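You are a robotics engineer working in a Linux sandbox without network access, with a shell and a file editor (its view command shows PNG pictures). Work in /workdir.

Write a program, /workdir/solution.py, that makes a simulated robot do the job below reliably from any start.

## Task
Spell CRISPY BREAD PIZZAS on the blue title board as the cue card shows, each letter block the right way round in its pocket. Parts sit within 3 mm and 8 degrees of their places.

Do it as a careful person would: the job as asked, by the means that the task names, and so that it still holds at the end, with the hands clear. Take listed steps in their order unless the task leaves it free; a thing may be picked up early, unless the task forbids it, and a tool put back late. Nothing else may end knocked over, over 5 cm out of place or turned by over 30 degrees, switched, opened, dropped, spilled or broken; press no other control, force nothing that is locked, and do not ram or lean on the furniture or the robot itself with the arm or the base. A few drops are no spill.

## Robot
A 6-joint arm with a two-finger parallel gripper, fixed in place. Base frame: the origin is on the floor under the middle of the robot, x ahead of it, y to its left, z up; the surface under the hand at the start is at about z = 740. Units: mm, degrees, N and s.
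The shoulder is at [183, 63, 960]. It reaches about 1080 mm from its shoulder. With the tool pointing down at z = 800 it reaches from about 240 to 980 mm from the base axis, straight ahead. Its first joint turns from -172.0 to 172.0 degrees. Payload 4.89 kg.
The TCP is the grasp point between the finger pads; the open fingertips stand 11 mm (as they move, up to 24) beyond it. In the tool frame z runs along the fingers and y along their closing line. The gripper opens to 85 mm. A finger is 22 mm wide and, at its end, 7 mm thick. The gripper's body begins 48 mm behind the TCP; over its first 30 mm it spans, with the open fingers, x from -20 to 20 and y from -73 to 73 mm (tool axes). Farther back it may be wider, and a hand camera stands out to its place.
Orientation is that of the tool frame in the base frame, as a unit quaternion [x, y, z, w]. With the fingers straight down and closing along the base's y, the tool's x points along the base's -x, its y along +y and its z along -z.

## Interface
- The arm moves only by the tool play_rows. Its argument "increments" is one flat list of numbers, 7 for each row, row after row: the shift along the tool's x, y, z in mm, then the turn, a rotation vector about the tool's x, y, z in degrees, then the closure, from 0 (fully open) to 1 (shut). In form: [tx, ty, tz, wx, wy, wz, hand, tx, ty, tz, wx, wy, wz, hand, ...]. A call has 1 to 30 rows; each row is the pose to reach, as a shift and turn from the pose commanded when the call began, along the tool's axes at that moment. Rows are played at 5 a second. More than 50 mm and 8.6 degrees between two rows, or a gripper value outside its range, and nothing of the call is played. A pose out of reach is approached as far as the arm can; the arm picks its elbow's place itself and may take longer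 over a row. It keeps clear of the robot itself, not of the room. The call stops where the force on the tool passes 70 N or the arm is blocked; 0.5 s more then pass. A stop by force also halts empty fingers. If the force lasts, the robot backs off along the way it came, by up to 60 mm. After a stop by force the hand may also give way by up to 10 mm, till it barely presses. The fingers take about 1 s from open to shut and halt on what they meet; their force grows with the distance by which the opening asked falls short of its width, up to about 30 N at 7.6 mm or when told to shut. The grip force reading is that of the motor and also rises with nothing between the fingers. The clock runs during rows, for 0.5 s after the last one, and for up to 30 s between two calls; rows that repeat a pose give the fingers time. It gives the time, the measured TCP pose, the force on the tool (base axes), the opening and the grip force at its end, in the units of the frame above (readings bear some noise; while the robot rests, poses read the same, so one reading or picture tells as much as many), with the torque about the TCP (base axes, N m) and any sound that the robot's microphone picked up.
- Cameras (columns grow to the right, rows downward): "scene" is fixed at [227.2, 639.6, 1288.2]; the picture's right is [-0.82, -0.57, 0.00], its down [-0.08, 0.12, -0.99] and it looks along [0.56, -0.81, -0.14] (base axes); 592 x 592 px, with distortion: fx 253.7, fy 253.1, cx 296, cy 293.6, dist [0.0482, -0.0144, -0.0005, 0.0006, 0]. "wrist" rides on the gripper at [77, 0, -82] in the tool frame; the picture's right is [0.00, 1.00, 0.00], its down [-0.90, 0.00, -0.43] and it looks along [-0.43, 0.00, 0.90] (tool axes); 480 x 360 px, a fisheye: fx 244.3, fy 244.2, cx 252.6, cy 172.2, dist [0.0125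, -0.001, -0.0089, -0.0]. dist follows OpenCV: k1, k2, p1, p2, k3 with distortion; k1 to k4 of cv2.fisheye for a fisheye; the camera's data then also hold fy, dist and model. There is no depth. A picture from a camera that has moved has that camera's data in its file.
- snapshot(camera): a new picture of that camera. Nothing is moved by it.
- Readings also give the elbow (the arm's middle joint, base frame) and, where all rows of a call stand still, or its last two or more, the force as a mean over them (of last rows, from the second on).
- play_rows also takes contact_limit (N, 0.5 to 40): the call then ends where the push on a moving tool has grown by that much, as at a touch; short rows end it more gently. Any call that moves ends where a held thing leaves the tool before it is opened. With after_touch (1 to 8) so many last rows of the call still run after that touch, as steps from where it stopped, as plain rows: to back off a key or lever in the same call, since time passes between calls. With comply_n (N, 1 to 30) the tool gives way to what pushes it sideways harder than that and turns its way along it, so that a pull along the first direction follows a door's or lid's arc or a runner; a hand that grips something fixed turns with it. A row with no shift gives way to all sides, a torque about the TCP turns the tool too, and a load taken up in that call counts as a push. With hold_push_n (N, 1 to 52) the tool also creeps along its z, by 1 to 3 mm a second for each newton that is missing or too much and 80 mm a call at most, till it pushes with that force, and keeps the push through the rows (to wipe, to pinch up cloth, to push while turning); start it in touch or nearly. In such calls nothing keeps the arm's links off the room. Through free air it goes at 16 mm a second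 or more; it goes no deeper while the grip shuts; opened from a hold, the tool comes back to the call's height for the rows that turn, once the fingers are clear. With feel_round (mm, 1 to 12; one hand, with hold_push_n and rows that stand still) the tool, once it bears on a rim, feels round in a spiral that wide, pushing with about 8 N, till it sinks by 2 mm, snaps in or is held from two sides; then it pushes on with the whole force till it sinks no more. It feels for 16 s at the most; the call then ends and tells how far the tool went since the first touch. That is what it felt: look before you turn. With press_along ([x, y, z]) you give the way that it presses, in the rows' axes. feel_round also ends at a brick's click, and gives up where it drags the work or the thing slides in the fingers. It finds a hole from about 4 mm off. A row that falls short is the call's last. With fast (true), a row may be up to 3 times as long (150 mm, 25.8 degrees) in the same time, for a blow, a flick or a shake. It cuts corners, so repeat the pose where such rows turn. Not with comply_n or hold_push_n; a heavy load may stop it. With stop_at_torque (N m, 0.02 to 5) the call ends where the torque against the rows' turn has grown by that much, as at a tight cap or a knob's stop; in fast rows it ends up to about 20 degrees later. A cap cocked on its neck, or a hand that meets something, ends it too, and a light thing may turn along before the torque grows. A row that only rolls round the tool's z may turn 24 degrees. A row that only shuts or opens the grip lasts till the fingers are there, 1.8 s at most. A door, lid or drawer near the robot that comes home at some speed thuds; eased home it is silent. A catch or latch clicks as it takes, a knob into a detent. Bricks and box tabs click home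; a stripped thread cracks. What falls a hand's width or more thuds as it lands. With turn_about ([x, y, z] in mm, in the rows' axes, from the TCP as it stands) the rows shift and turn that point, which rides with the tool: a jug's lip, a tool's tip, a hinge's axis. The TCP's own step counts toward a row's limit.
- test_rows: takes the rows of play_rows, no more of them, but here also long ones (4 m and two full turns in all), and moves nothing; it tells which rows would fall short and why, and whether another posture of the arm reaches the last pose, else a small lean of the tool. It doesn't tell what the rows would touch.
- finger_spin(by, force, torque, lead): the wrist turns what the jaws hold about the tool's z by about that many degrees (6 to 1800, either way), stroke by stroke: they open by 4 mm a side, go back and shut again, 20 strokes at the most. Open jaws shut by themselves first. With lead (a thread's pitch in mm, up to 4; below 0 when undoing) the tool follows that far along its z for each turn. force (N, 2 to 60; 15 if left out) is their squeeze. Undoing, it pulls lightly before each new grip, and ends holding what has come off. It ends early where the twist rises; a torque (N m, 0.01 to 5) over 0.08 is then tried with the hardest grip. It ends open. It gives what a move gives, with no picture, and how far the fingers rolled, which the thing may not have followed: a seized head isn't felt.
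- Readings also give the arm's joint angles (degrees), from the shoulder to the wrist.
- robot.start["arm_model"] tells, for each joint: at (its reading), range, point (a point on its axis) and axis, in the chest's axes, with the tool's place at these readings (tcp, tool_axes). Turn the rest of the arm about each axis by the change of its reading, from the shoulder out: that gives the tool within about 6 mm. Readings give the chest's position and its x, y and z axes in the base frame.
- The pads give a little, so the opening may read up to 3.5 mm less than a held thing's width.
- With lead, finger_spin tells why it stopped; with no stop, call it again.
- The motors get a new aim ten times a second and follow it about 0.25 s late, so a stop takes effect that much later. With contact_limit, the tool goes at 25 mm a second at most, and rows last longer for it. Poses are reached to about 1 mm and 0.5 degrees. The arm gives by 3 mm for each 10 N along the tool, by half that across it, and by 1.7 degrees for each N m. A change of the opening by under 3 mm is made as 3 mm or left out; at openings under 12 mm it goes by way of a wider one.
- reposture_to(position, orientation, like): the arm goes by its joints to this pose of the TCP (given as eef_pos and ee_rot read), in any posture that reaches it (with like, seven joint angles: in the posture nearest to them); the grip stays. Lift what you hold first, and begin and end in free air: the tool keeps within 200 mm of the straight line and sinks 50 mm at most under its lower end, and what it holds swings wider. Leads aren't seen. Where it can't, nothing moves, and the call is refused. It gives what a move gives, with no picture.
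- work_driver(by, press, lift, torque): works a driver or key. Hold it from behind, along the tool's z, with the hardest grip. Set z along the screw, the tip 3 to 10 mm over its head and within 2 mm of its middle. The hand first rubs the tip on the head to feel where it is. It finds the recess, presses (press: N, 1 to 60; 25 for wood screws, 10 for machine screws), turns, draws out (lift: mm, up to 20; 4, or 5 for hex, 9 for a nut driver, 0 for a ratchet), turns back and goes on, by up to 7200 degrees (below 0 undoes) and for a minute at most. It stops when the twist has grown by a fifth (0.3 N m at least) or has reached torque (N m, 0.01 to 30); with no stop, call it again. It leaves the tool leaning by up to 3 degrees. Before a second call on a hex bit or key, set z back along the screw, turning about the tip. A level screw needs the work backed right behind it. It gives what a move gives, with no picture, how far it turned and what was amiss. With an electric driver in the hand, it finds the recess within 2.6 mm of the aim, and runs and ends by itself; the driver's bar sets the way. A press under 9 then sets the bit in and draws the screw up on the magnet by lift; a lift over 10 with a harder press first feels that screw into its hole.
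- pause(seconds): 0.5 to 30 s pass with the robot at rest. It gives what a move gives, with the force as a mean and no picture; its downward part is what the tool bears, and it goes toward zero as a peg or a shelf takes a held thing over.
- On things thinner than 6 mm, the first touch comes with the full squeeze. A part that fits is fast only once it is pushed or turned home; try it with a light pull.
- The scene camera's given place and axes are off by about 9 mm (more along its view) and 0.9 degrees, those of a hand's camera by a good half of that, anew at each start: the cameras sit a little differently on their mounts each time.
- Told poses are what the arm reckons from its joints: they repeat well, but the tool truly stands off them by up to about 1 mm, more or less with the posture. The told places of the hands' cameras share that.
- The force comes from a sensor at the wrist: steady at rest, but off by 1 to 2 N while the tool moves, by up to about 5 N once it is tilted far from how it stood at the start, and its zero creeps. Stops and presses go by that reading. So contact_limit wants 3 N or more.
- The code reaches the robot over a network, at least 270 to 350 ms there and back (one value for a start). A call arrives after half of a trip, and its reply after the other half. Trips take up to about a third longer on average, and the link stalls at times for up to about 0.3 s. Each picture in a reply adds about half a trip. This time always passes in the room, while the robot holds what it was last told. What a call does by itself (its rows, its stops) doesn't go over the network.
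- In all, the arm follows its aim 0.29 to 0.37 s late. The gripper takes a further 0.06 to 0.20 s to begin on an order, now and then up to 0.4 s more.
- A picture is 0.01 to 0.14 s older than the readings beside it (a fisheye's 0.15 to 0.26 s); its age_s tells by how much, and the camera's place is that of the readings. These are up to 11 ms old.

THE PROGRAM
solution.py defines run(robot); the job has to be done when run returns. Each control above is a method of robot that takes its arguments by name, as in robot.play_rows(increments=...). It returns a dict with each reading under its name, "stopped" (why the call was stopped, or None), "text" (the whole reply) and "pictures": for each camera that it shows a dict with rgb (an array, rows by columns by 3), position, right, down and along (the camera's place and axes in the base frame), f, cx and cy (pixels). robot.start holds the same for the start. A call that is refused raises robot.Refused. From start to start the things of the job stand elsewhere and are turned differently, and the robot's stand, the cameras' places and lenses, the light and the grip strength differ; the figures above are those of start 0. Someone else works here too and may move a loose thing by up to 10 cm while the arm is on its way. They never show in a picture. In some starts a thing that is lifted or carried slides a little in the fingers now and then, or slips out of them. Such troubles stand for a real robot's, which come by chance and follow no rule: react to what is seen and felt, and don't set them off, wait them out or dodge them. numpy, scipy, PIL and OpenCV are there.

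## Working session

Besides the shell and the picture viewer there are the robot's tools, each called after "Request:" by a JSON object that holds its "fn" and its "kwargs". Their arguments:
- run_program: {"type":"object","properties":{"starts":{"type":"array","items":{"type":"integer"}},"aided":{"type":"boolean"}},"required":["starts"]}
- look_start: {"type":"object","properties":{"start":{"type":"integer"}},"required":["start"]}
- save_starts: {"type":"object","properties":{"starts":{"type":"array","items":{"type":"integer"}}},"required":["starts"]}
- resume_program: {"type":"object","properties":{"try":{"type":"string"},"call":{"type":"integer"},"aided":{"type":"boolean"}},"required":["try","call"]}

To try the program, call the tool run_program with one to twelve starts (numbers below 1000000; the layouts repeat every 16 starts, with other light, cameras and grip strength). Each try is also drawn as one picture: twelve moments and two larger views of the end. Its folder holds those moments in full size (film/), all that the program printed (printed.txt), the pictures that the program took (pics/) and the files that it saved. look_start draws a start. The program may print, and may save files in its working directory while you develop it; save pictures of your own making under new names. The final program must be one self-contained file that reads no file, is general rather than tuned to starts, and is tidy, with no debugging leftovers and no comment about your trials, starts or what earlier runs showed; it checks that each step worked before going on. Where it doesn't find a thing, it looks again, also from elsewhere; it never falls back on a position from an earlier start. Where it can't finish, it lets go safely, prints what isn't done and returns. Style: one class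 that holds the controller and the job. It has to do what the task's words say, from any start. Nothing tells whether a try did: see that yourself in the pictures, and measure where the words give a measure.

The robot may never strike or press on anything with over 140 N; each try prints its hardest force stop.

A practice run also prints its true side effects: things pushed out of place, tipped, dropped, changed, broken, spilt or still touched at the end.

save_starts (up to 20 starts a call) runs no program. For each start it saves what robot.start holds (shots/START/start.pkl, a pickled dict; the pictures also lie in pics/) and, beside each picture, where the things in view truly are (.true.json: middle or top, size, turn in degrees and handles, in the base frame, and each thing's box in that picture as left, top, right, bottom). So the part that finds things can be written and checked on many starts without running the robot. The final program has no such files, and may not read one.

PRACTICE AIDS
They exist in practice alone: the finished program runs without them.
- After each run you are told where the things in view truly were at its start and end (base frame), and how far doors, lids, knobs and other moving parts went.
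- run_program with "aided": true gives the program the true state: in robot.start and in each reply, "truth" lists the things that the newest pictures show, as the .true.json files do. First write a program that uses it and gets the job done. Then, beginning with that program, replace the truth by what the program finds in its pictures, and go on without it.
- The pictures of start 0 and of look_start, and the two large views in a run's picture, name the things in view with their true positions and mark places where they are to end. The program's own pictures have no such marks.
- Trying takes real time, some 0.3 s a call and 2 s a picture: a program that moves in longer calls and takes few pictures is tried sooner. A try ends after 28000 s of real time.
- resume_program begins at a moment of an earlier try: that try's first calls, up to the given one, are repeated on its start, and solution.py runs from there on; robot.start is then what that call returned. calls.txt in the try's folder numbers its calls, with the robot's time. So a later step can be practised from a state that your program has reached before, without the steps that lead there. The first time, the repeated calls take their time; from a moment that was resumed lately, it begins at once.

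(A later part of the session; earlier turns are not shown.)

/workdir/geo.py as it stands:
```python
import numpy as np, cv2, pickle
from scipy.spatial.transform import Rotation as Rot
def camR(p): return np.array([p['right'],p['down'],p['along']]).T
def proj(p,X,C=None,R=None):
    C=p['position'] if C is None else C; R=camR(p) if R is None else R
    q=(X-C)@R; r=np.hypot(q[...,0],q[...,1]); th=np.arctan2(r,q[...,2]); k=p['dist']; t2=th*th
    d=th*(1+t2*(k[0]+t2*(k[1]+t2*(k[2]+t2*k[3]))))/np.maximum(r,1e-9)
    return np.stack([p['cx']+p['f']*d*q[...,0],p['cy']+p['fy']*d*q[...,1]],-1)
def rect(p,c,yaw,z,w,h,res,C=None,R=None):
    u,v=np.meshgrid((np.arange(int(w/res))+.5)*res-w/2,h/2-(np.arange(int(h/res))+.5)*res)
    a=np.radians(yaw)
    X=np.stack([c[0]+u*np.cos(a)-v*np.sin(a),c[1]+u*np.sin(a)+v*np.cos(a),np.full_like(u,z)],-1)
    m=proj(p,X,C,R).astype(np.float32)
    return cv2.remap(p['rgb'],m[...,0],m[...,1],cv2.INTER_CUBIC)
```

View /workdir/m.png

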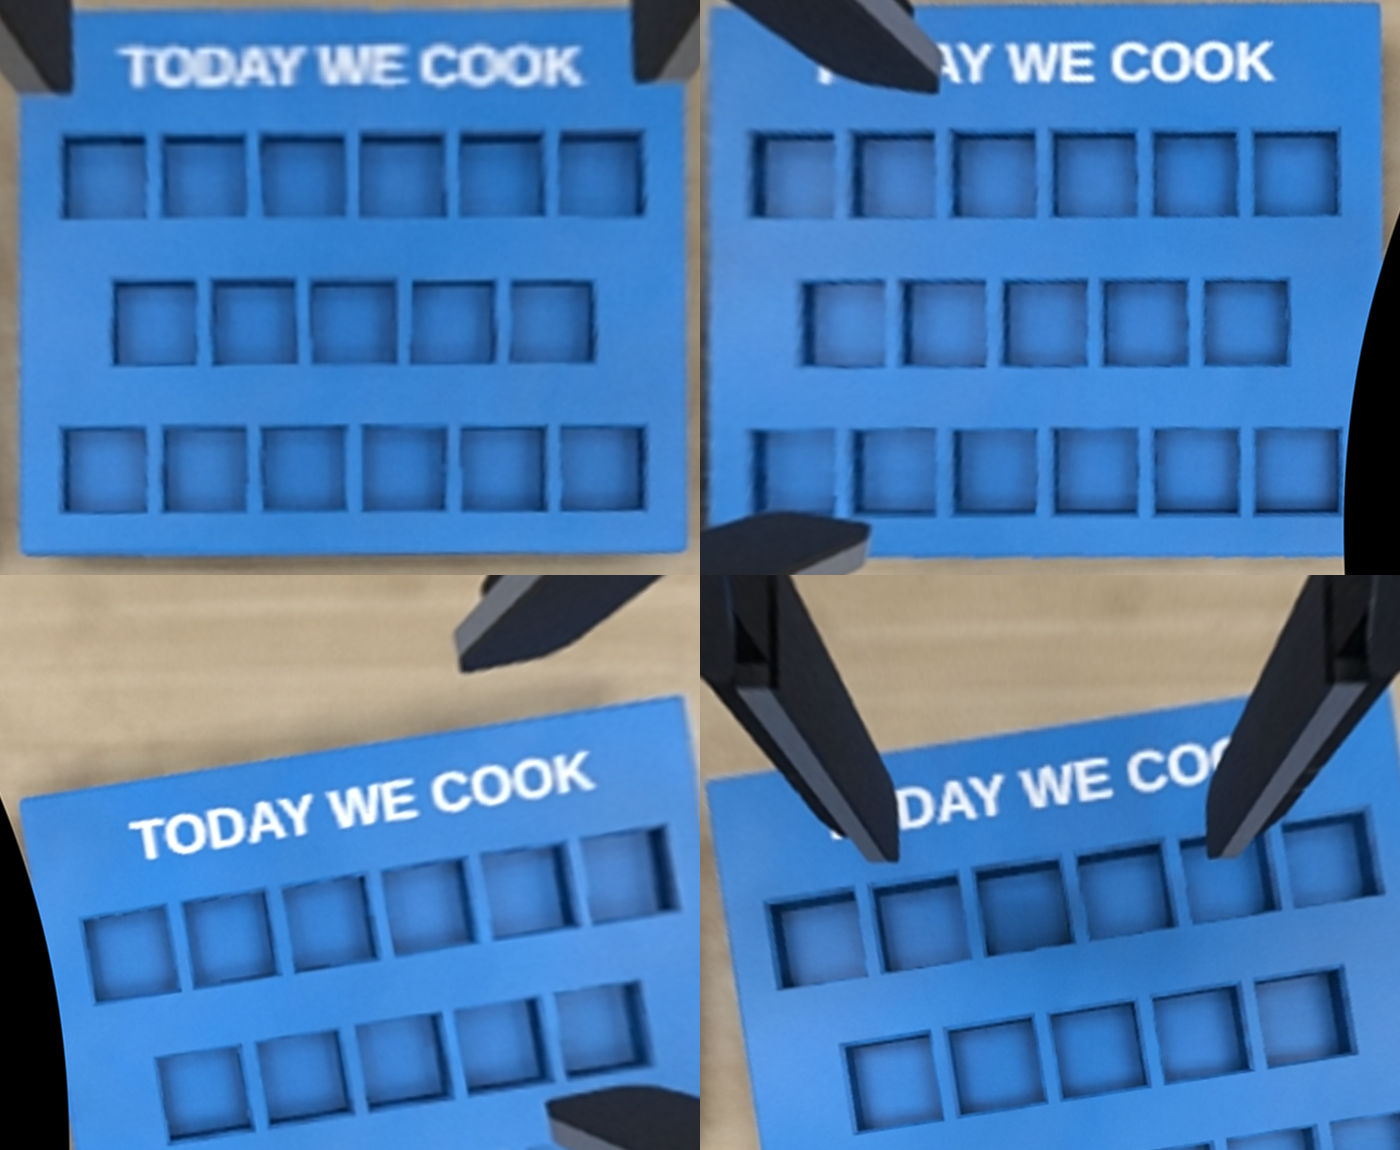

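View /workdir/m2.png

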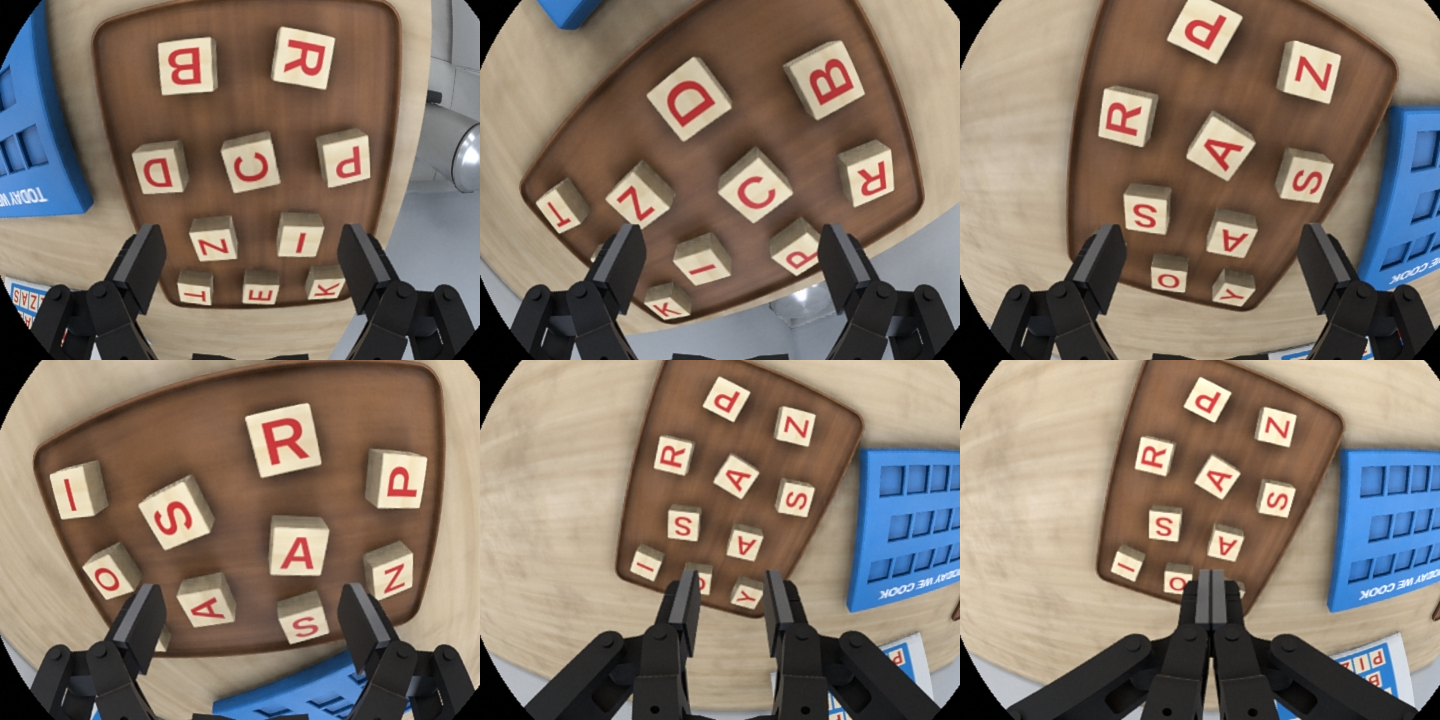

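```bash
cd /workdir; ls runs/003_start4/film; python3 - <<'E'
from geo import *
import glob
d=pickle.load(open('runs/003_start4/log.pkl','rb'))
a=d['log'][7]['snap']['pictures']['wrist']['rgb'][40:160,140:340]
b=d['log'][10]['snap']['pictures']['wrist']['rgb'][40:160,160:360]
f=sorted(glob.glob('runs/003_start4/film/*'))
for x in f: print(x,cv2.imread(x).shape)
top=np.hstack([cv2.resize(x,None,fx=3.5,fy=3.5,interpolation=cv2.INTER_NEAREST) for x in (a,b)])[:,:,::-1]
cv2.imwrite('m.png',top)
E
```

```text
00_0s.png
01_5s.png
02_11s.png
03_18s.png
04_24s.png
05_30s.png
06_30s.png
07_37s.png
08_44s.png
09_50s.png
10_56s.png
11_58s.png
runs/003_start4/film/00_0s.png (400, 640, 3)
runs/003_start4/film/01_5s.png (400, 640, 3)
runs/003_start4/film/02_11s.png (400, 640, 3)
runs/003_start4/film/03_18s.png (400, 640, 3)
runs/003_start4/film/04_24s.png (400, 640, 3)
runs/003_start4/film/05_30s.png (400, 640, 3)
runs/003_start4/film/06_30s.png (400, 640, 3)
runs/003_start4/film/07_37s.png (400, 640, 3)
runs/003_start4/film/08_44s.png (400, 640, 3)
runs/003_start4/film/09_50s.png (400, 640, 3)
runs/003_start4/film/10_56s.png (400, 640, 3)
runs/003_start4/film/11_58s.png (400, 640, 3)
```

View /workdir/m.png

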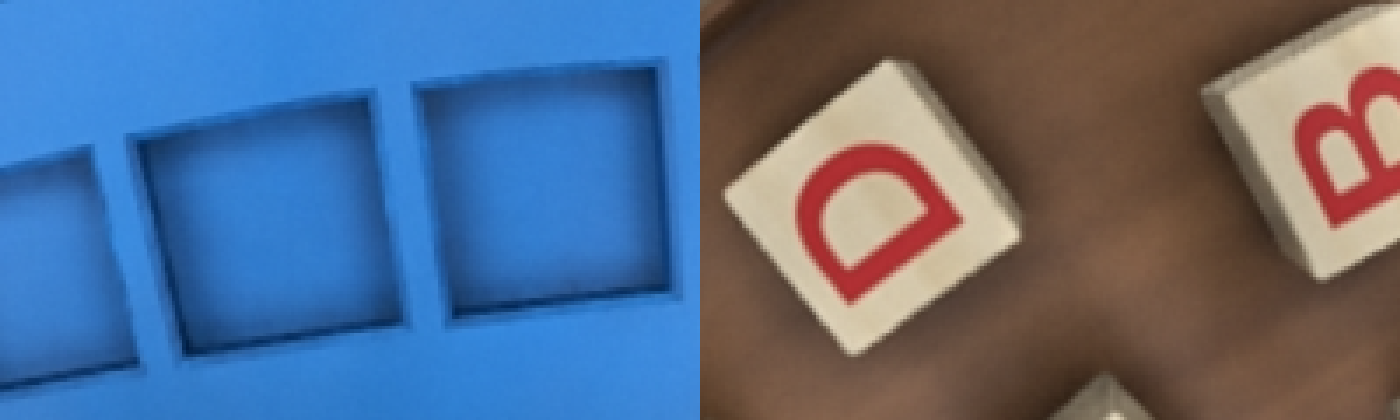

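View /workdir/runs/003_start4/film.png

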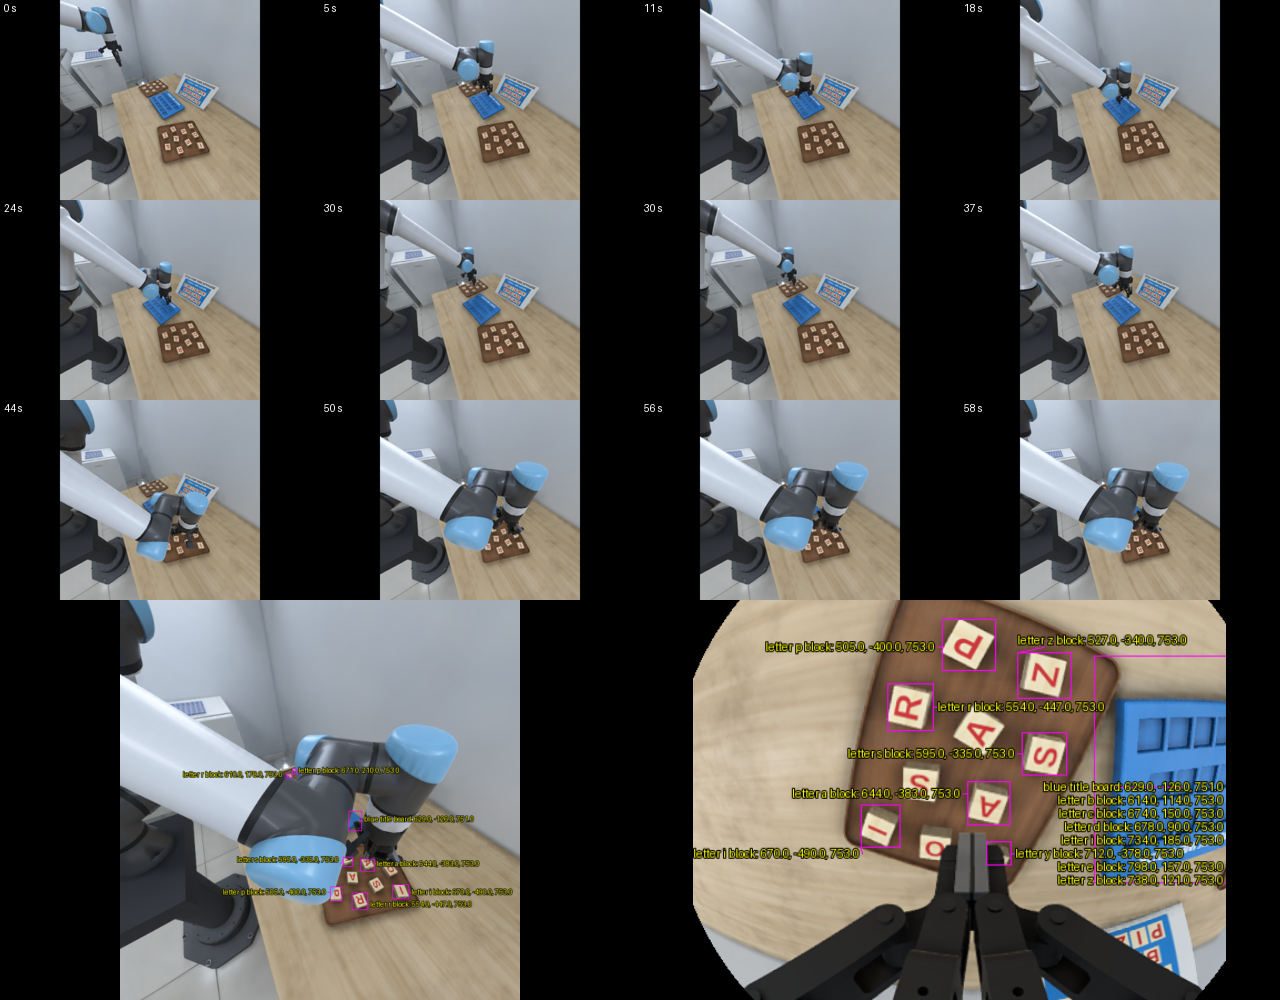

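```bash
cd /workdir; cat > solution.py <<'E'
import numpy as np, pickle, time
from scipy.spatial.transform import Rotation as Rot

def down(yaw):
    return Rot.from_euler('z', yaw, degrees=True).as_matrix() @ np.diag([-1., 1., -1.])

class Ex:
    def __init__(s, robot):
        s.r = robot; s.last = robot.start; s.log = []; s.hand = 0.0
        s.p, s.R = s.pose()
    def pose(s):
        return np.array(s.last['eef_pos'], float), Rot.from_quat(s.last['ee_rot']).as_matrix()
    def go(s, p, R, **kw):
        p0, R0 = s.p, s.R
        p = np.array(p, float)
        d = R0.T @ (p - p0); w = np.degrees(Rot.from_matrix(R0.T @ R).as_rotvec())
        n = int(max(1, np.ceil(np.linalg.norm(d) / 40), np.ceil(np.linalg.norm(w) / 8)))
        rows = []
        for i in range(1, n + 1):
            rows += list(d * i / n) + list(w * i / n) + [s.hand]
        s.last = s.r.play_rows(increments=[float(x) for x in rows], **kw)
        s.p, s.R = p, R
        p1, R1 = s.pose()
        print('go', np.round(p, 1), 'err', np.round(p1 - p, 2), np.round(np.degrees(Rot.from_matrix(R.T @ R1).as_rotvec()), 2), s.last['stopped'], s.last['time_s'], s.last['ft_force'])
    def snap(s, tag):
        r = s.r.snapshot(camera='wrist')
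        s.log.append(dict(tag=tag, move={k: v for k, v in s.last.items() if k != 'pictures'}, snap=r))
        return r

def run(robot):
    e = Ex(robot)
    def things(): return e.last['truth']
    def board(): return np.array([t for t in things() if 'board' in t['name']][0]['centre'])
    L = np.array([t['centre'] for t in things() if 'letter' in t['name']])
    b = board()
    e.go([600, -120, 1100], down(0)); e.snap('over')
    for dx, dy, yaw, z in ((-30, 0, 0, 930), (0, 0, 75, 880), (0, 0, 0, 840), (0, 0, -75, 880), (0, -30, -100, 810), (-40, 40, 0, 800)):
        b = board()
        e.go([b[0] + dx, b[1] + dy, z], down(yaw)); e.snap('board')
    for side in (L[L[:, 1] > b[1]], L[L[:, 1] < b[1]]):
        c = side.mean(0)
        e.go([e.p[0], e.p[1], 880], down(0))
        e.go([c[0] + 20, c[1], 900], down(0)); e.snap('tray')
        for dx, dy, yaw in ((0, 0, 0), (80, 0, 0), (40, 40, 60), (40, -40, -60)):
            e.go([c[0] + dx, c[1] + dy, 815], down(yaw)); e.snap('near')
    for i in range(3): e.go(e.p, e.R)
    for d in (0.3, 0.3, 0.3, -0.3, -0.3, -0.3, 1, -1): e.go(e.p + [d, d, 0], e.R)
    pickle.dump(dict(start=robot.start, log=e.log), open('log.pkl', 'wb'))
E
```

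```text
(no output)
```

Request:
{"fn": "run_program", "kwargs": {"starts": [1,3,12,7], "aided": true}}

```text
start 1: the program ran to its end; ended at 66 s after 47 calls; force stops 0; side effects: none; picture: runs/004_start1/film.png
truly, at the start (base frame, mm): blue title board middle [659.0, -183.0, 751.0], turned -86.0 degrees; letter c block middle [632.0, 86.0, 753.0], turned -164.0 degrees; letter r block middle [642.0, -521.0, 753.0], turned -175.0 degrees; letter i block middle [691.0, 124.0, 753.0], turned -92.0 degrees; letter s block middle [640.0, -401.0, 753.0], turned -169.0 degrees; letter p block middle [579.0, -494.0, 753.0], turned -97.0 degrees; letter y block middle [764.0, -400.0, 753.0], turned 179.0 degrees; letter b block middle [574.0, 48.0, 753.0], turned -87.0 degrees; letter r block middle [568.0, 112.0, 753.0], turned -5.0 degrees; letter e block middle [756.0, 98.0, 753.0], turned 177.0 degrees; letter a block middle [703.0, -428.0, 753.0], turned -85.0 degrees; letter d block middle [638.0, 27.0, 753.0], turned -83.0 degrees; letter p block middle [627.0, 146.0, 753.0], turned -73.0 degrees; letter i block middle [766.0, -520.0, 753.0], turned -6.0 degrees; letter z block middle [579.0, -430.0, 753.0], turned -169.0 degrees; letter z block middle [697.0, 60.0, 753.0], turned 10.0 degrees
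truly, at the end (base frame, mm): blue title board middle [659.0, -183.0, 751.0], turned -86.0 degrees; letter c block middle [632.0, 86.0, 753.0], turned -164.0 degrees; letter r block middle [642.0, -521.0, 753.0], turned -175.0 degrees; letter i block middle [691.0, 124.0, 753.0], turned -92.0 degrees; letter s block middle [640.0, -401.0, 753.0], turned -169.0 degrees; letter p block middle [579.0, -494.0, 753.0], turned -97.0 degrees; letter y block middle [764.0, -400.0, 753.0], turned 179.0 degrees; letter b block middle [574.0, 48.0, 753.0], turned -87.0 degrees; letter r block middle [568.0, 112.0, 753.0], turned -5.0 degrees; letter e block middle [756.0, 98.0, 753.0], turned 177.0 degrees; letter a block middle [703.0, -428.0, 753.0], turned -85.0 degrees; letter d block middle [638.0, 27.0, 753.0], turned -83.0 degrees; letter p block middle [627.0, 146.0, 753.0], turned -73.0 degrees; letter i block middle [766.0, -520.0, 753.0], turned -6.0 degrees; letter z block middle [579.0, -430.0, 753.0], turned -169.0 degrees; letter z block middle [697.0, 60.0, 753.0], turned 10.0 degrees
] None 10.8 [0.1, -0.3, 0.9]
go [ 659. -183.  880.] err [-0.6 -0.8  0.2] [0.14 0.18 0.05] None 14.2 [-0.3, -0.1, 0.9]
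go [ 659. -213.  810.] err [-0.5 -0.5  0.3] [ 0.01  0.16 -0.18] None 16.4 [-0.9, -0.7, 1.2]
go [ 619. -143.  800.] err [-1.  -0.2  0. ] [ 0.   -0.23  0.23] None 20.3 [0.4, -0.7, 0.9]
go [ 619. -143.  880.] err [-1.  -0.3 -0.2] [ 0.   -0.23  0.34] None 22.1 [-0.6, 0.2, 0.2]
go [667.9  87.6 900. ] err [-0.38  0.08  0.  ] [ 0.   -0.23  0.34] None 24.4 [-0.7, -0.6, 0.5]
go [647.9  87.6 815. ] err [ 0.12 -0.72  0.  ] [-0.11 -0.23  0.34] None 26.3 [-0.2, 0.4, 0.8]
go [727.9  87.6 815. ] err [ 0.23 -0.62 -0.3 ] [ 0.   -0.11  0.34] None 28.1 [-0.3, 0.2, 1.0]
go [687.9 127.6 815. ] err [ 0.23 -0.72 -0.1 ] [ 0.16 -0.04 -0.  ] None 31.1 [0.4, -0.5, -0.1]
go [687.9  47.6 815. ] err [-0.48 -0.83 -0.4 ] [0. 0. 0.] None 35.4 [0.0, -0.5, 0.2]
go [687.9  47.6 880. ] err [-0.38  0.17  0.1 ] [0.   0.   0.11] None 38.4 [-0.3, 0.2, 0.3]
go [ 687.6 -456.3  900. ] err [-0.67 -0.91 -0.5 ] [-0.11 -0.11  0.11] None 41.9 [-0.8, 0.3, -0.2]
go [ 667.6 -456.3  815. ] err [-1.47 -0.51 -0.4 ] [ 0.   -0.11  0.11] None 43.9 [-0.1, 0.5, 1.1]
go [ 747.6 -456.3  815. ] err [-0.87 -0.01 -0.3 ] [0.11 0.   0.11] None 45.8 [-0.7, -0.3, 0.9]
go [ 707.6 -416.3  815. ] err [-1.07 -0.81  0.4 ] [ 0.21 -0.14 -0.  ] None 48.7 [-0.2, 0.1, 0.4]
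go [ 707.6 -496.3  815. ] err [-1.07 -0.21 -0.9 ] [ 0.1  -0.06  0.  ] None 53.1 [-0.2, 0.1, 0.8]
go [ 707.6 -496.3  815. ] err [-1.07 -0.21 -0.1 ] [0.06 0.1  0.  ] None 54.6 [0.1, -0.1, -0.1]
go [ 707.6 -496.3  815. ] err [-1.07 -0.21 -0.1 ] [ 0.1  -0.06  0.  ] None 55.8 [0.2, -0.4, -0.1]
go [ 707.6 -496.3  815. ] err [-1.07 -0.21 -0.1 ] [ 0.1  -0.06  0.  ] None 56.9 [0.0, -0.4, 0.0]
go [ 707.9 -496.   815. ] err [-1.37 -0.51 -0.1 ] [ 0.1  -0.06  0.  ] None 58.0 [-0.1, -0.3, 0.1]
go [ 708.2 -495.7  815. ] err [-1.17 -0.01 -0.1 ] [ 0.1  -0.06  0.  ] None 59.1 [0.3, -0.8, -0.1]
go [ 708.5 -495.4  815. ] err [-1.47 -0.41 -0.1 ] [ 0.1  -0.06  0.  ] None 60.2 [0.3, -0.9, 0.0]
go [ 708.2 -495.7  815. ] err [-1.17 -0.11 -0.1 ] [ 0.1  -0.06  0.  ] None 61.4 [0.1, -0.7, -0.3]
go [ 707.9 -496.   815. ] err [-0.87  0.19 -0.1 ] [ 0.1  -0.06  0.  ] None 62.5 [0.2, -0.7, 0.0]
go [ 707.6 -496.3  815. ] err [-0.97 -0.31 -0.2 ] [ 0.1  -0.06  0.  ] None 63.6 [0.2, 0.3, 0.7]
go [ 708.6 -495.3  815. ] err [-1.47 -0.41 -0.2 ] [ 0.1  -0.06  0.  ] None 64.8 [-0.3, 0.0, 0.3]
go [ 707.6 -496.3  815. ] err [-0.97 -0.11 -0.2 ] [ 0.1  -0.06  0.  ] None 65.9 [-0.3, -0.3, -0.3]

start 3: the program ran to its end; ended at 69 s after 47 calls; force stops 0; side effects: none; picture: runs/004_start3/film.png
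truly, at the start (base frame, mm): blue title board middle [686.0, -57.0, 751.0], turned 176.0 degrees; letter c block middle [698.0, 191.0, 753.0], turned -170.0 degrees; letter r block middle [673.0, -411.0, 753.0], turned -146.0 degrees; letter i block middle [759.0, 224.0, 753.0], turned -97.0 degrees; letter s block middle [614.0, -306.0, 753.0], turned -140.0 degrees; letter p block middle [605.0, -417.0, 753.0], turned -68.0 degrees; letter y block middle [722.0, -245.0, 753.0], turned -152.0 degrees; letter b block middle [636.0, 159.0, 753.0], turned -92.0 degrees; letter r block middle [635.0, 223.0, 753.0], turned -11.0 degrees; letter e block middle [822.0, 192.0, 753.0], turned 172.0 degrees; letter a block middle [681.0, -300.0, 753.0], turned -56.0 degrees; letter d block middle [698.0, 131.0, 753.0], turned -88.0 degrees; letter p block middle [697.0, 251.0, 753.0], turned -78.0 degrees; letter i block middle [781.0, -349.0, 753.0], turned 23.0 degrees; letter z block middle [574.0, -361.0, 753.0], turned -140.0 degrees; letter z block middle [760.0, 160.0, 753.0], turned 5.0 degrees
truly, at the end (base frame, mm): blue title board middle [686.0, -57.0, 751.0], turned 176.0 degrees; letter c block middle [698.0, 191.0, 753.0], turned -170.0 degrees; letter r block middle [673.0, -411.0, 753.0], turned -146.0 degrees; letter i block middle [759.0, 224.0, 753.0], turned -97.0 degrees; letter s block middle [614.0, -306.0, 753.0], turned -140.0 degrees; letter p block middle [605.0, -417.0, 753.0], turned -68.0 degrees; letter y block middle [722.0, -245.0, 753.0], turned -152.0 degrees; letter b block middle [636.0, 159.0, 753.0], turned -92.0 degrees; letter r block middle [635.0, 223.0, 753.0], turned -11.0 degrees; letter e block middle [822.0, 192.0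, 753.0], turned 172.0 degrees; letter a block middle [681.0, -300.0, 753.0], turned -56.0 degrees; letter d block middle [698.0, 131.0, 753.0], turned -88.0 degrees; letter p block middle [697.0, 251.0, 753.0], turned -78.0 degrees; letter i block middle [781.0, -349.0, 753.0], turned 23.0 degrees; letter z block middle [574.0, -361.0, 753.0], turned -140.0 degrees; letter z block middle [760.0, 160.0, 753.0], turned 5.0 degrees
rr [0.  0.1 0.3] [ 0.11  0.23 -0.23] None 11.1 [0.0, -0.1, 0.5]
go [686. -57. 880.] err [ 0.   0.4 -0.2] [0.   0.   0.05] None 14.5 [-0.3, -0.2, 0.2]
go [686. -87. 810.] err [ 0.4 -0.1  0.6] [-0.01 -0.16  0.14] None 16.9 [0.1, 0.2, 0.2]
go [646. -17. 800.] err [-0.2 -0.3 -0.4] [ 0.11 -0.23 -0.11] None 21.0 [-0.6, -0.1, 0.4]
go [646. -17. 880.] err [-0.1 -0.2 -0.2] [ 0.11 -0.34  0.11] None 22.8 [-0.3, -0.3, 0.5]
go [733.1 191.4 900. ] err [ 0.48  0.43 -0.2 ] [ 0.23 -0.11  0.11] None 25.0 [0.0, -0.1, 0.5]
go [713.1 191.4 815. ] err [-0.02 -0.07 -0.5 ] [ 0.11 -0.11  0.11] None 27.1 [-0.2, -0.4, 0.6]
go [793.1 191.4 815. ] err [ 0.27 -0.07 -0.1 ] [0.11 0.   0.11] None 29.0 [0.0, 0.1, 0.0]
go [753.1 231.4 815. ] err [ 0.17 -0.07 -0.2 ] [-0.14 -0.21 -0.1 ] None 32.1 [0.1, -0.5, 0.4]
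go [753.1 151.4 815. ] err [0.48 0.22 0.1 ] [0.06 0.1  0.  ] None 36.6 [-0.1, 0.0, 0.2]
go [753.1 151.4 880. ] err [ 0.08  0.22 -0.1 ] [-0.11 -0.11  0.  ] None 39.7 [0.0, -0.4, 0.1]
go [ 684.3 -341.3  900. ] err [0.41 0.09 0.7 ] [0. 0. 0.] None 43.3 [0.1, 0.0, 0.4]
go [ 664.3 -341.3  815. ] err [-0.29 -0.11  0.6 ] [0.11 0.   0.  ] None 45.5 [0.0, 0.0, 0.5]
go [ 744.3 -341.3  815. ] err [0.11 0.39 0.3 ] [0.11 0.23 0.  ] None 47.4 [-0.4, -0.1, 0.1]
go [ 704.3 -301.3  815. ] err [ 0.31 -0.01  0.5 ] [ 0.04  0.16 -0.26] None 50.8 [0.1, -0.1, -0.1]
go [ 704.3 -381.3  815. ] err [ 0.51 -0.51  0.6 ] [ 0.1  -0.06  0.1 ] None 55.3 [0.4, -0.2, 0.1]
go [ 704.3 -381.3  815. ] err [ 0.41 -0.51  0.7 ] [ 0.1  -0.06  0.  ] None 57.0 [0.0, 0.0, 0.3]
go [ 704.3 -381.3  815. ] err [ 0.41 -0.51  0.6 ] [ 0.1  -0.06  0.  ] None 58.3 [0.0, 0.0, 0.1]
go [ 704.3 -381.3  815. ] err [ 0.41 -0.51  0.6 ] [ 0.1  -0.06  0.  ] None 59.5 [0.0, -0.1, 0.3]
go [ 704.6 -381.   815. ] err [ 0.51 -0.01  0.6 ] [ 0.1  -0.06  0.1 ] None 60.7 [-0.1, -0.2, 0.3]
go [ 704.9 -380.7  815. ] err [ 0.31 -0.21  0.5 ] [ 0.1  -0.06  0.1 ] None 61.9 [-0.2, -0.3, 0.5]
go [ 705.2 -380.4  815. ] err [ 0.01 -0.51  0.5 ] [ 0.1  -0.06  0.1 ] None 63.1 [-0.1, -0.3, 0.2]
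go [ 704.9 -380.7  815. ] err [ 0.31 -0.21  0.5 ] [ 0.1  -0.06  0.1 ] None 64.3 [-0.2, -0.3, 0.3]
go [ 704.6 -381.   815. ] err [0.61 0.09 0.5 ] [ 0.1  -0.06  0.1 ] None 65.5 [0.0, -0.1, 0.2]
go [ 704.3 -381.3  815. ] err [ 0.21 -0.51  0.6 ] [ 0.1  -0.06  0.1 ] None 66.8 [0.1, -0.3, 0.3]
go [ 705.3 -380.3  815. ] err [ 0.61 -0.11  0.7 ] [ 0.1  -0.06  0.1 ] None 68.0 [0.0, -0.2, 0.2]
go [ 704.3 -381.3  815. ] err [ 0.51 -0.01  0.5 ] [ 0.1  -0.06  0.  ] None 69.2 [0.0, -0.3, 0.5]

start 12: the program ran to its end; ended at 72 s after 47 calls; force stops 0; side effects: none; picture: runs/004_start12/film.png
truly, at the start (base frame, mm): blue title board middle [641.0, -63.0, 751.0], turned -93.0 degrees; letter c block middle [671.0, 193.0, 753.0], turned -170.0 degrees; letter r block middle [582.0, -413.0, 753.0], turned -171.0 degrees; letter i block middle [733.0, 225.0, 753.0], turned -97.0 degrees; letter s block middle [572.0, -294.0, 753.0], turned -165.0 degrees; letter p block middle [518.0, -390.0, 753.0], turned -93.0 degrees; letter y block middle [696.0, -284.0, 753.0], turned -177.0 degrees; letter b block middle [609.0, 161.0, 753.0], turned -92.0 degrees; letter r block middle [609.0, 225.0, 753.0], turned -11.0 degrees; letter e block middle [795.0, 194.0, 753.0], turned 172.0 degrees; letter a block middle [636.0, -317.0, 753.0], turned -81.0 degrees; letter d block middle [671.0, 133.0, 753.0], turned -88.0 degrees; letter p block middle [670.0, 253.0, 753.0], turned -79.0 degrees; letter i block middle [705.0, -404.0, 753.0], turned -2.0 degrees; letter z block middle [513.0, -327.0, 753.0], turned -165.0 degrees; letter z block middle [733.0, 161.0, 753.0], turned 5.0 degrees
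truly, at the end (base frame, mm): blue title board middle [641.0, -63.0, 751.0], turned -93.0 degrees; letter c block middle [671.0, 193.0, 753.0], turned -170.0 degrees; letter r block middle [582.0, -413.0, 753.0], turned -171.0 degrees; letter i block middle [733.0, 225.0, 753.0], turned -97.0 degrees; letter s block middle [572.0, -294.0, 753.0], turned -165.0 degrees; letter p block middle [518.0, -390.0, 753.0], turned -93.0 degrees; letter y block middle [696.0, -284.0, 753.0], turned -177.0 degrees; letter b block middle [609.0, 161.0, 753.0], turned -92.0 degrees; letter r block middle [609.0, 225.0, 753.0], turned -11.0 degrees; letter e block middle [795.0, 194.0, 753.0], turned 172.0 degrees; letter a block middle [636.0, -317.0, 753.0], turned -81.0 degrees; letter d block middle [671.0, 133.0, 753.0], turned -88.0 degrees; letter p block middle [670.0, 253.0, 753.0], turned -79.0 degrees; letter i block middle [705.0, -404.0, 753.0], turned -2.0 degrees; letter z block middle [513.0, -327.0, 753.0], turned -165.0 degrees; letter z block middle [733.0, 161.0, 753.0], turned 5.0 degrees
  -0.3  0. ] [0.   0.23 0.  ] None 11.9 [-1.0, 0.0, 0.4]
go [641. -63. 880.] err [-0.1 -0.1 -0.7] [-0.07 -0.09  0.05] None 15.3 [0.6, -0.6, -0.1]
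go [641. -93. 810.] err [-0.3 -0.6 -0.5] [ 0.25  0.06 -0.1 ] None 17.6 [-0.5, 0.0, 0.3]
go [601. -23. 800.] err [ 0.2 -0.4 -0.3] [-0.11  0.23 -0.11] None 21.7 [-0.2, -0.5, -0.4]
go [601. -23. 880.] err [-0.1 -0.5 -0.4] [0. 0. 0.] None 23.6 [-0.2, 0.0, -0.6]
go [706.4 193.1 900. ] err [ 0.33  0.38 -0.2 ] [0. 0. 0.] None 26.9 [-0.1, -0.3, -0.2]
go [686.4 193.1 815. ] err [-0.08 -0.53 -0.7 ] [0. 0. 0.] None 29.9 [0.1, -0.4, 0.7]
go [766.4 193.1 815. ] err [ 0.23 -0.32 -0.4 ] [0.   0.23 0.  ] None 31.9 [-0.7, 0.0, -0.3]
go [726.4 233.1 815. ] err [-0.38 -0.62 -0.5 ] [0.1  0.06 0.1 ] None 35.0 [0.4, -0.4, -0.3]
go [726.4 153.1 815. ] err [ 0.33 -0.03 -1.  ] [-0.06 -0.1   0.1 ] None 39.5 [0.4, 0.6, 0.2]
go [726.4 153.1 880. ] err [ 0.12 -0.53 -0.6 ] [ 0.   -0.23 -0.11] None 42.6 [0.1, -0.2, -0.2]
go [ 623.1 -347.   900. ] err [ 0.16  0.   -0.5 ] [ 0.    0.   -0.11] None 46.2 [0.0, 0.3, 0.1]
go [ 603.1 -347.   815. ] err [-0.24  0.   -0.1 ] [0.11 0.   0.  ] None 48.4 [0.2, -0.7, 0.4]
go [ 683.1 -347.   815. ] err [-0.14  0.4  -1.2 ] [0.11 0.23 0.  ] None 50.2 [-0.2, -0.1, 0.0]
go [ 643.1 -307.   815. ] err [-0.24 -0.5  -0.8 ] [-0.1  -0.06 -0.  ] None 53.4 [0.5, 0.0, 0.4]
go [ 643.1 -387.   815. ] err [ 0.06 -0.2  -0.7 ] [ 0.11  0.2  -0.1 ] None 57.8 [-0.4, 0.2, -0.2]
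go [ 643.1 -387.   815. ] err [ 0.06 -0.2  -0.6 ] [ 0.06  0.1  -0.1 ] None 59.5 [-0.7, 0.5, -0.1]
go [ 643.1 -387.   815. ] err [ 0.06 -0.2  -0.6 ] [ 0.06  0.1  -0.1 ] None 60.7 [-0.6, 0.2, 0.0]
go [ 643.1 -387.   815. ] err [ 0.06 -0.2  -0.6 ] [ 0.06  0.1  -0.1 ] None 61.9 [-0.8, 0.4, -0.1]
go [ 643.4 -386.7  815. ] err [-0.24 -0.5  -0.6 ] [ 0.06  0.1  -0.1 ] None 63.1 [-0.6, 0.4, 0.0]
go [ 643.7 -386.4  815. ] err [-0.54 -0.8  -0.6 ] [ 0.06  0.1  -0.1 ] None 64.3 [-0.7, 0.4, -0.3]
go [ 644.  -386.1  815. ] err [-0.14 -0.2  -0.5 ] [ 0.06  0.1  -0.1 ] None 65.5 [-0.3, 0.7, -0.3]
go [ 643.7 -386.4  815. ] err [ 0.16  0.1  -0.5 ] [ 0.06  0.1  -0.1 ] None 66.7 [-0.2, 0.6, -0.5]
go [ 643.4 -386.7  815. ] err [-0.14 -0.3  -0.6 ] [ 0.06  0.1  -0.1 ] None 67.8 [0.1, 0.8, -0.3]
go [ 643.1 -387.   815. ] err [ 0.16  0.1  -0.6 ] [ 0.06  0.1  -0.1 ] None 69.0 [0.1, 0.6, -0.3]
go [ 644.1 -386.   815. ] err [-0.14 -0.3  -0.7 ] [ 0.06  0.1  -0.1 ] None 70.2 [-0.3, 0.3, -0.1]
go [ 643.1 -387.   815. ] err [ 0.16  0.1  -0.6 ] [ 0.06  0.1  -0.1 ] None 71.4 [-0.2, 0.9, 0.0]

start 7: the program ran to its end; ended at 68 s after 47 calls; force stops 0; side effects: none; picture: runs/004_start7/film.png
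truly, at the start (base frame, mm): blue title board middle [694.0, -172.0, 751.0], turned -90.0 degrees; letter c block middle [520.0, 100.0, 753.0], turned -167.0 degrees; letter r block middle [585.0, -519.0, 753.0], turned 161.0 degrees; letter i block middle [580.0, 135.0, 753.0], turned -94.0 degrees; letter s block middle [632.0, -408.0, 753.0], turned 168.0 degrees; letter p block middle [539.0, -469.0, 753.0], turned -121.0 degrees; letter y block middle [746.0, -456.0, 753.0], turned 156.0 degrees; letter b block middle [459.0, 64.0, 753.0], turned -89.0 degrees; letter r block middle [456.0, 128.0, 753.0], turned -8.0 degrees; letter e block middle [643.0, 106.0, 753.0], turned 174.0 degrees; letter a block middle [678.0, -458.0, 753.0], turned -108.0 degrees; letter d block middle [523.0, 40.0, 753.0], turned -86.0 degrees; letter p block middle [516.0, 160.0, 753.0], turned -76.0 degrees; letter i block middle [699.0, -567.0, 753.0], turned -30.0 degrees; letter z block middle [564.0, -410.0, 753.0], turned 168.0 degrees; letter z block middle [583.0, 71.0, 753.0], turned 8.0 degrees
truly, at the end (base frame, mm): blue title board middle [694.0, -172.0, 751.0], turned -90.0 degrees; letter c block middle [520.0, 100.0, 753.0], turned -167.0 degrees; letter r block middle [585.0, -519.0, 753.0], turned 161.0 degrees; letter i block middle [580.0, 135.0, 753.0], turned -94.0 degrees; letter s block middle [632.0, -408.0, 753.0], turned 168.0 degrees; letter p block middle [539.0, -469.0, 753.0], turned -121.0 degrees; letter y block middle [746.0, -456.0, 753.0], turned 156.0 degrees; letter b block middle [459.0, 64.0, 753.0], turned -89.0 degrees; letter r block middle [456.0, 128.0, 753.0], turned -8.0 degrees; letter e block middle [643.0, 106.0, 753.0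], turned 174.0 degrees; letter a block middle [678.0, -458.0, 753.0], turned -108.0 degrees; letter d block middle [523.0, 40.0, 753.0], turned -86.0 degrees; letter p block middle [516.0, 160.0, 753.0], turned -76.0 degrees; letter i block middle [699.0, -567.0, 753.0], turned -30.0 degrees; letter z block middle [564.0, -410.0, 753.0], turned 168.0 degrees; letter z block middle [583.0, 71.0, 753.0], turned 8.0 degrees
 0.   0.11] None 10.9 [0.1, 0.8, 0.0]
go [ 694. -172.  880.] err [-0.2  0.2  0.2] [-0.14 -0.18  0.05] None 14.4 [-0.4, 0.1, -0.1]
go [ 694. -202.  810.] err [ 0.1  0.2 -0.1] [ 0.16 -0.01  0.14] None 16.7 [0.2, -0.4, 0.2]
go [ 654. -132.  800.] err [ 0.4 -0.1  0.1] [ 0.   -0.46 -0.11] None 20.8 [0.0, -0.7, -0.9]
go [ 654. -132.  880.] err [ 0.  -0.1  0.6] [ 0.   -0.46  0.11] None 22.7 [-0.6, -0.1, -0.2]
go [555.  100.5 900. ] err [-0.5 -0.2  0.3] [ 0.11 -0.23  0.11] None 25.1 [-0.8, -0.3, 0.1]
go [535.  100.5 815. ] err [-0.5 -0.3  0.1] [-0.11 -0.11  0.11] None 27.2 [0.5, -0.4, 0.0]
go [615.  100.5 815. ] err [0.  0.4 0.1] [0.   0.11 0.11] None 29.0 [-0.7, 0.4, 0.5]
go [575.  140.5 815. ] err [0.3 0.  0.4] [ 0.11 -0.2  -0.  ] None 32.1 [0.5, -0.1, -0.5]
go [575.   60.5 815. ] err [-0.5 -0.3  0.1] [-0.21 -0.14 -0.1 ] None 36.6 [-0.2, 0.5, -0.1]
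go [575.   60.5 880. ] err [-0.4 -0.2  0.3] [ 0.   -0.23 -0.11] None 39.7 [0.1, 0.6, -0.1]
go [ 654.7 -469.6  900. ] err [ 0.69 -0.73 -0.4 ] [-0.34 -0.23  0.  ] None 43.4 [0.1, -0.1, -0.9]
go [ 634.7 -469.6  815. ] err [-0.11  0.07 -0.1 ] [-0.11 -0.34  0.  ] None 45.5 [0.3, 0.0, -0.1]
go [ 714.7 -469.6  815. ] err [ 0.49 -0.53  0.2 ] [-0.11  0.    0.  ] None 47.5 [0.2, 0.0, 0.1]
go [ 674.7 -429.6  815. ] err [0.19 0.07 0.  ] [ 0.21 -0.14 -0.1 ] None 50.6 [-0.4, -0.2, -0.2]
go [ 674.7 -509.6  815. ] err [ 0.59 -0.43  0.3 ] [0.06 0.1  0.  ] None 55.0 [0.5, -0.3, -0.1]
go [ 674.7 -509.6  815. ] err [ 0.69 -0.23  0.3 ] [ 0.1  -0.06 -0.16] None 56.6 [0.3, -0.3, -0.3]
go [ 674.7 -509.6  815. ] err [ 0.69 -0.23  0.3 ] [ 0.1  -0.06 -0.16] None 57.8 [0.3, -0.5, -0.1]
go [ 674.7 -509.6  815. ] err [ 0.69 -0.23  0.3 ] [ 0.1  -0.06 -0.16] None 59.0 [0.3, -0.2, 0.0]
go [ 675.  -509.3  815. ] err [ 0.39 -0.53  0.3 ] [ 0.1  -0.06 -0.16] None 60.1 [0.3, -0.2, -0.1]
go [ 675.3 -509.   815. ] err [ 0.09 -0.83  0.3 ] [ 0.1  -0.06 -0.16] None 61.3 [0.2, -0.4, -0.1]
go [ 675.6 -508.7  815. ] err [ 0.49 -0.73  0.  ] [ 0.1  -0.06 -0.16] None 62.5 [0.2, 0.3, 0.1]
go [ 675.3 -509.   815. ] err [ 0.79 -0.43  0.  ] [ 0.1  -0.06 -0.16] None 63.6 [0.1, 0.1, 0.0]
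go [ 675.  -509.3  815. ] err [ 0.49 -0.63  0.1 ] [ 0.1  -0.06 -0.16] None 64.8 [-0.2, 0.1, -0.2]
go [ 674.7 -509.6  815. ] err [ 0.79 -0.33  0.1 ] [ 0.1  -0.06 -0.16] None 65.9 [-0.1, 0.2, -0.1]
go [ 675.7 -508.6  815. ] err [ 0.49 -0.63  0.  ] [ 0.1  -0.06 -0.16] None 67.1 [-0.2, 0.2, 0.0]
go [ 674.7 -509.6  815. ] err [ 0.69 -0.43  0.2 ] [ 0.1  -0.06 -0.16] None 68.2 [-0.1, 0.3, -0.1]
```

```bash
cd /workdir; cat > ba.py <<'E'
from geo import *
from scipy.optimize import least_squares
from scipy.ndimage import map_coordinates
import sys
np.set_printoptions(precision=2,suppress=True,linewidth=160)
G0=dict(pitch=38.,r0=41.,r1=-16.,r2=-73.,half=16.,zr=761.,W=128.,H=105.,zt=762.)
def model(G):
    P=[];N=[];K=[]
    for r,n in ((G['r0'],6),(G['r1'],5),(G['r2'],6)):
        for i in range(n):
            c=np.array([(i-(n-1)/2)*G['pitch'],r])
            for d in ((1,0),(-1,0),(0,1),(0,-1)):
                d=np.array(d,float);t=np.array([-d[1],d[0]])
                for s in (-10,-5,0,5,10):
                    P.append([*(c+d*G['half']+t*s),G['zr']]);N.append([*d,0]);K.append(0)
    for d,a,b in (((1,0),G['W'],95),((-1,0),G['W'],95),((0,1),G['H'],118),((0,-1),G['H'],118)):
        d=np.array(d,float);t=np.array([-d[1],d[0]])
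        for s in np.linspace(-b,b,40):
            P.append([*(d*a+t*s),G['zt']]);N.append([*d,0]);K.append(1)
    return np.array(P),np.array(N),np.array(K)
def Rz(a): return Rot.from_euler('z',a,degrees=True).as_matrix()
def cam(p,m):
    R=camR(p); u,_,vt=np.linalg.svd(R); R=u@vt
    q=dict(p)
    if len(m)>6: q['f']=p['f']+m[6];q['fy']=p['fy']+m[6];q['cx']=p['cx']+m[7];q['cy']=p['cy']+m[8]
    return q,p['position']+R@m[:3],R@Rot.from_rotvec(np.radians(m[3:6])).as_matrix()
def measure(p,m,b,G,w):
    P,N,K=model(G); R=Rz(b[2]); X=P@R.T+[b[0],b[1],0]; Nw=N@R.T; Tw=np.cross([0,0,1],Nw)
    q,C,Rc=cam(p,m)
    t=np.arange(-w,w+.01,.2)
    S=X[:,None,None]+Nw[:,None,None]*t[None,:,None,None]+Tw[:,None,None]*np.array([-2,-1,0,1,2.])[None,None,:,None]
    px=proj(q,S,C,Rc); im=p['rgb'].astype(np.float32)
    col=np.stack([map_coordinates(im[...,c],[px[...,1],px[...,0]],order=3,cval=0) for c in range(3)],-1).mean(2)
    blue=(col[...,2]-col[...,0])/(col[...,2]+col[...,0]+20)
    lum=col[...,1]+col[...,2]
    sig=np.where(K[:,None]==0,lum/2,col[...,0]*0.6+col[...,1]*.4-0*col[...,2])
    g=np.gradient(sig,.2,axis=1)
    i=g[:,1:-1].argmax(1)+1; r=np.arange(len(i))
    a,bb,c=g[r,i-1],g[r,i],g[r,i+1]
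    off=t[i]+.2*.5*(a-c)/np.minimum(a-2*bb+c,-1e-6)
    view=(C-X); slope=(view*Nw).sum(1)/view[:,2]
    ok=(bb>4)&(i>1)&(i<len(t)-2)&(px[...,0].min((1,2))>2)&(px[...,0].max((1,2))<477)&(px[...,1].min((1,2))>2)&(px[...,1].max((1,2))<357)
    ok&=np.where(K==0,(blue.min(1)>.2)&(slope<.7),(blue[:,0]>.2)&(blue[:,-1]<0)&(col[:,-1,0]>70)&(slope<-0.05))
    pm=proj(q,X+Nw*off[:,None],C,Rc); tt=proj(q,X+Nw*off[:,None]+Tw*.5,C,Rc)-pm; nn=np.stack([tt[:,1],-tt[:,0]],1); nn/=np.linalg.norm(nn,axis=1)[:,None]
    nn*=np.sign(((proj(q,X+Nw*(off[:,None]+.5),C,Rc)-pm)*nn).sum(1))[:,None]
    return dict(idx=np.where(ok)[0],px=pm[ok],n=nn[ok],slope=slope[ok],K=K[ok],lum=sig,t=t,sl=slope,valid=ok,N=N[ok])
def resid(p,m,b,P,o):
    q,C,Rc=cam(p,m); X=P[o['idx']]@Rz(b[2]).T+[b[0],b[1],0]
    return ((o['px']-proj(q,X,C,Rc))*o['n']).sum(1)
def load(run):
    d=pickle.load(open(f'runs/{run}/log.pkl','rb')); V=[l for l in d['log'] if l['tag']=='board']
    b=[t for t in V[-1]['snap']['truth'] if 'board' in t['name']][0]
    return [l['snap']['pictures']['wrist'] for l in V],np.array([*b['centre'][:2],b['yaw']])
def coarse(p,b,G):
    res=1.;im=rect(p,b,b[2],761,300,260,res).astype(np.float32)
    bl=((im[...,2]-im[...,0])/(im[...,2]+im[...,0]+20)>.2).astype(np.float32)
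    return bl
if __name__=='__main__':
    p,b=load('004_start3')
    o=[rect(p[i],b,b[2],761,280,230,0.4) for i in (0,2)]
    cv2.imwrite('m.png',np.hstack(o)[:,:,::-1])
    keys=list(G0)
    for run in ('004_start1','004_start3','004_start12','004_start7'):
        pics,b0=load(run); G=dict(G0); m=np.zeros(9); b=b0.copy()
        for w,free in ((6,0),(6,0),(5,0),(4,0),(3,0),(2.5,1),(2,1),(2,1)):
            O=[measure(p,m,b,G,w) for p in pics]
            def f(x):
                g=dict(zip(keys,x[12:])) if free else G
                P=model(g)[0]
                r=[resid(p,x[:9],x[9:12],P,o) for p,o in zip(pics,O)]
                return np.concatenate(r+[x[:3]/20,x[3:6]/2,x[6:9]*30]+([(x[12:]-list(G0.values()))/100] if free else []))
            x=np.r_[m,b,[G[k] for k in keys]] if free else np.r_[m,b]
            s=least_squares(f,x,loss='cauchy',f_scale=max(.3,w/3-.5),x_scale=1.,max_nfev=30); m=s.x[:9];b=s.x[9:12]
            if free: G=dict(zip(keys,s.x[12:]))
        print(run,'m',m,'b-true',b-b0,{k:round(float(v),2) for k,v in G.items()})
        P=model(G)[0]
        print('   ',[(len(o['idx']),round(float(np.median(abs(resid(p,m,b,P,o)))),2)) for p,o in zip(pics,O)])
        pickle.dump((m,b,G),open(f'cal_{run}.pkl','wb'))
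E
time python3 ba.py
```

```text
004_start1 m [ -4.11   6.55 -18.69   0.41   0.18   0.15  -0.59  -0.    -0.  ] b-true [ 0.12 -0.2  -0.4 ] {'pitch': 38.07, 'r0': 39.88, 'r1': -15.77, 'r2': -72.14, 'half': 16.17, 'zr': 776.31, 'W': 127.76, 'H': 104.6, 'zt': 776.78}
    [(450, 0.27), (459, 0.25), (470, 0.3), (460, 0.21), (369, 0.22), (317, 0.24)]
004_start3 m [-2.18  8.27 -1.52  0.05 -0.35 -0.46 -0.   -0.    0.  ] b-true [ 0.35  0.05 -0.02] {'pitch': 37.95, 'r0': 40.21, 'r1': -15.7, 'r2': -71.89, 'half': 16.06, 'zr': 773.74, 'W': 127.79, 'H': 104.98, 'zt': 773.5}
    [(473, 0.33), (481, 0.22), (401, 0.27), (475, 0.26), (375, 0.4), (338, 0.27)]
004_start12 m [-0.79 -6.88 27.29 -0.31  0.36 -0.38 -0.   -0.   -0.  ] b-true [-0.03 -0.88  0.36] {'pitch': 38.05, 'r0': 39.93, 'r1': -15.73, 'r2': -72.0, 'half': 16.2, 'zr': 735.25, 'W': 126.76, 'H': 104.09, 'zt': 736.17}
    [(409, 0.32), (405, 0.2), (441, 0.35), (432, 0.26), (340, 0.3), (294, 0.31)]
004_start7 m [ -2.42 -21.6   40.79   0.54  -0.07  -0.51  -0.82  -0.     0.  ] b-true [-1.14  0.3   0.4 ] {'pitch': 37.97, 'r0': 39.94, 'r1': -15.89, 'r2': -71.89, 'half': 16.12, 'zr': 713.97, 'W': 127.2, 'H': 104.27, 'zt': 714.57}
    [(452, 0.24), (463, 0.29), (474, 0.3), (459, 0.28), (366, 0.27), (282, 0.2)]
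real	0m20.554s
user	0m34.715s
sys	0m0.143s
```

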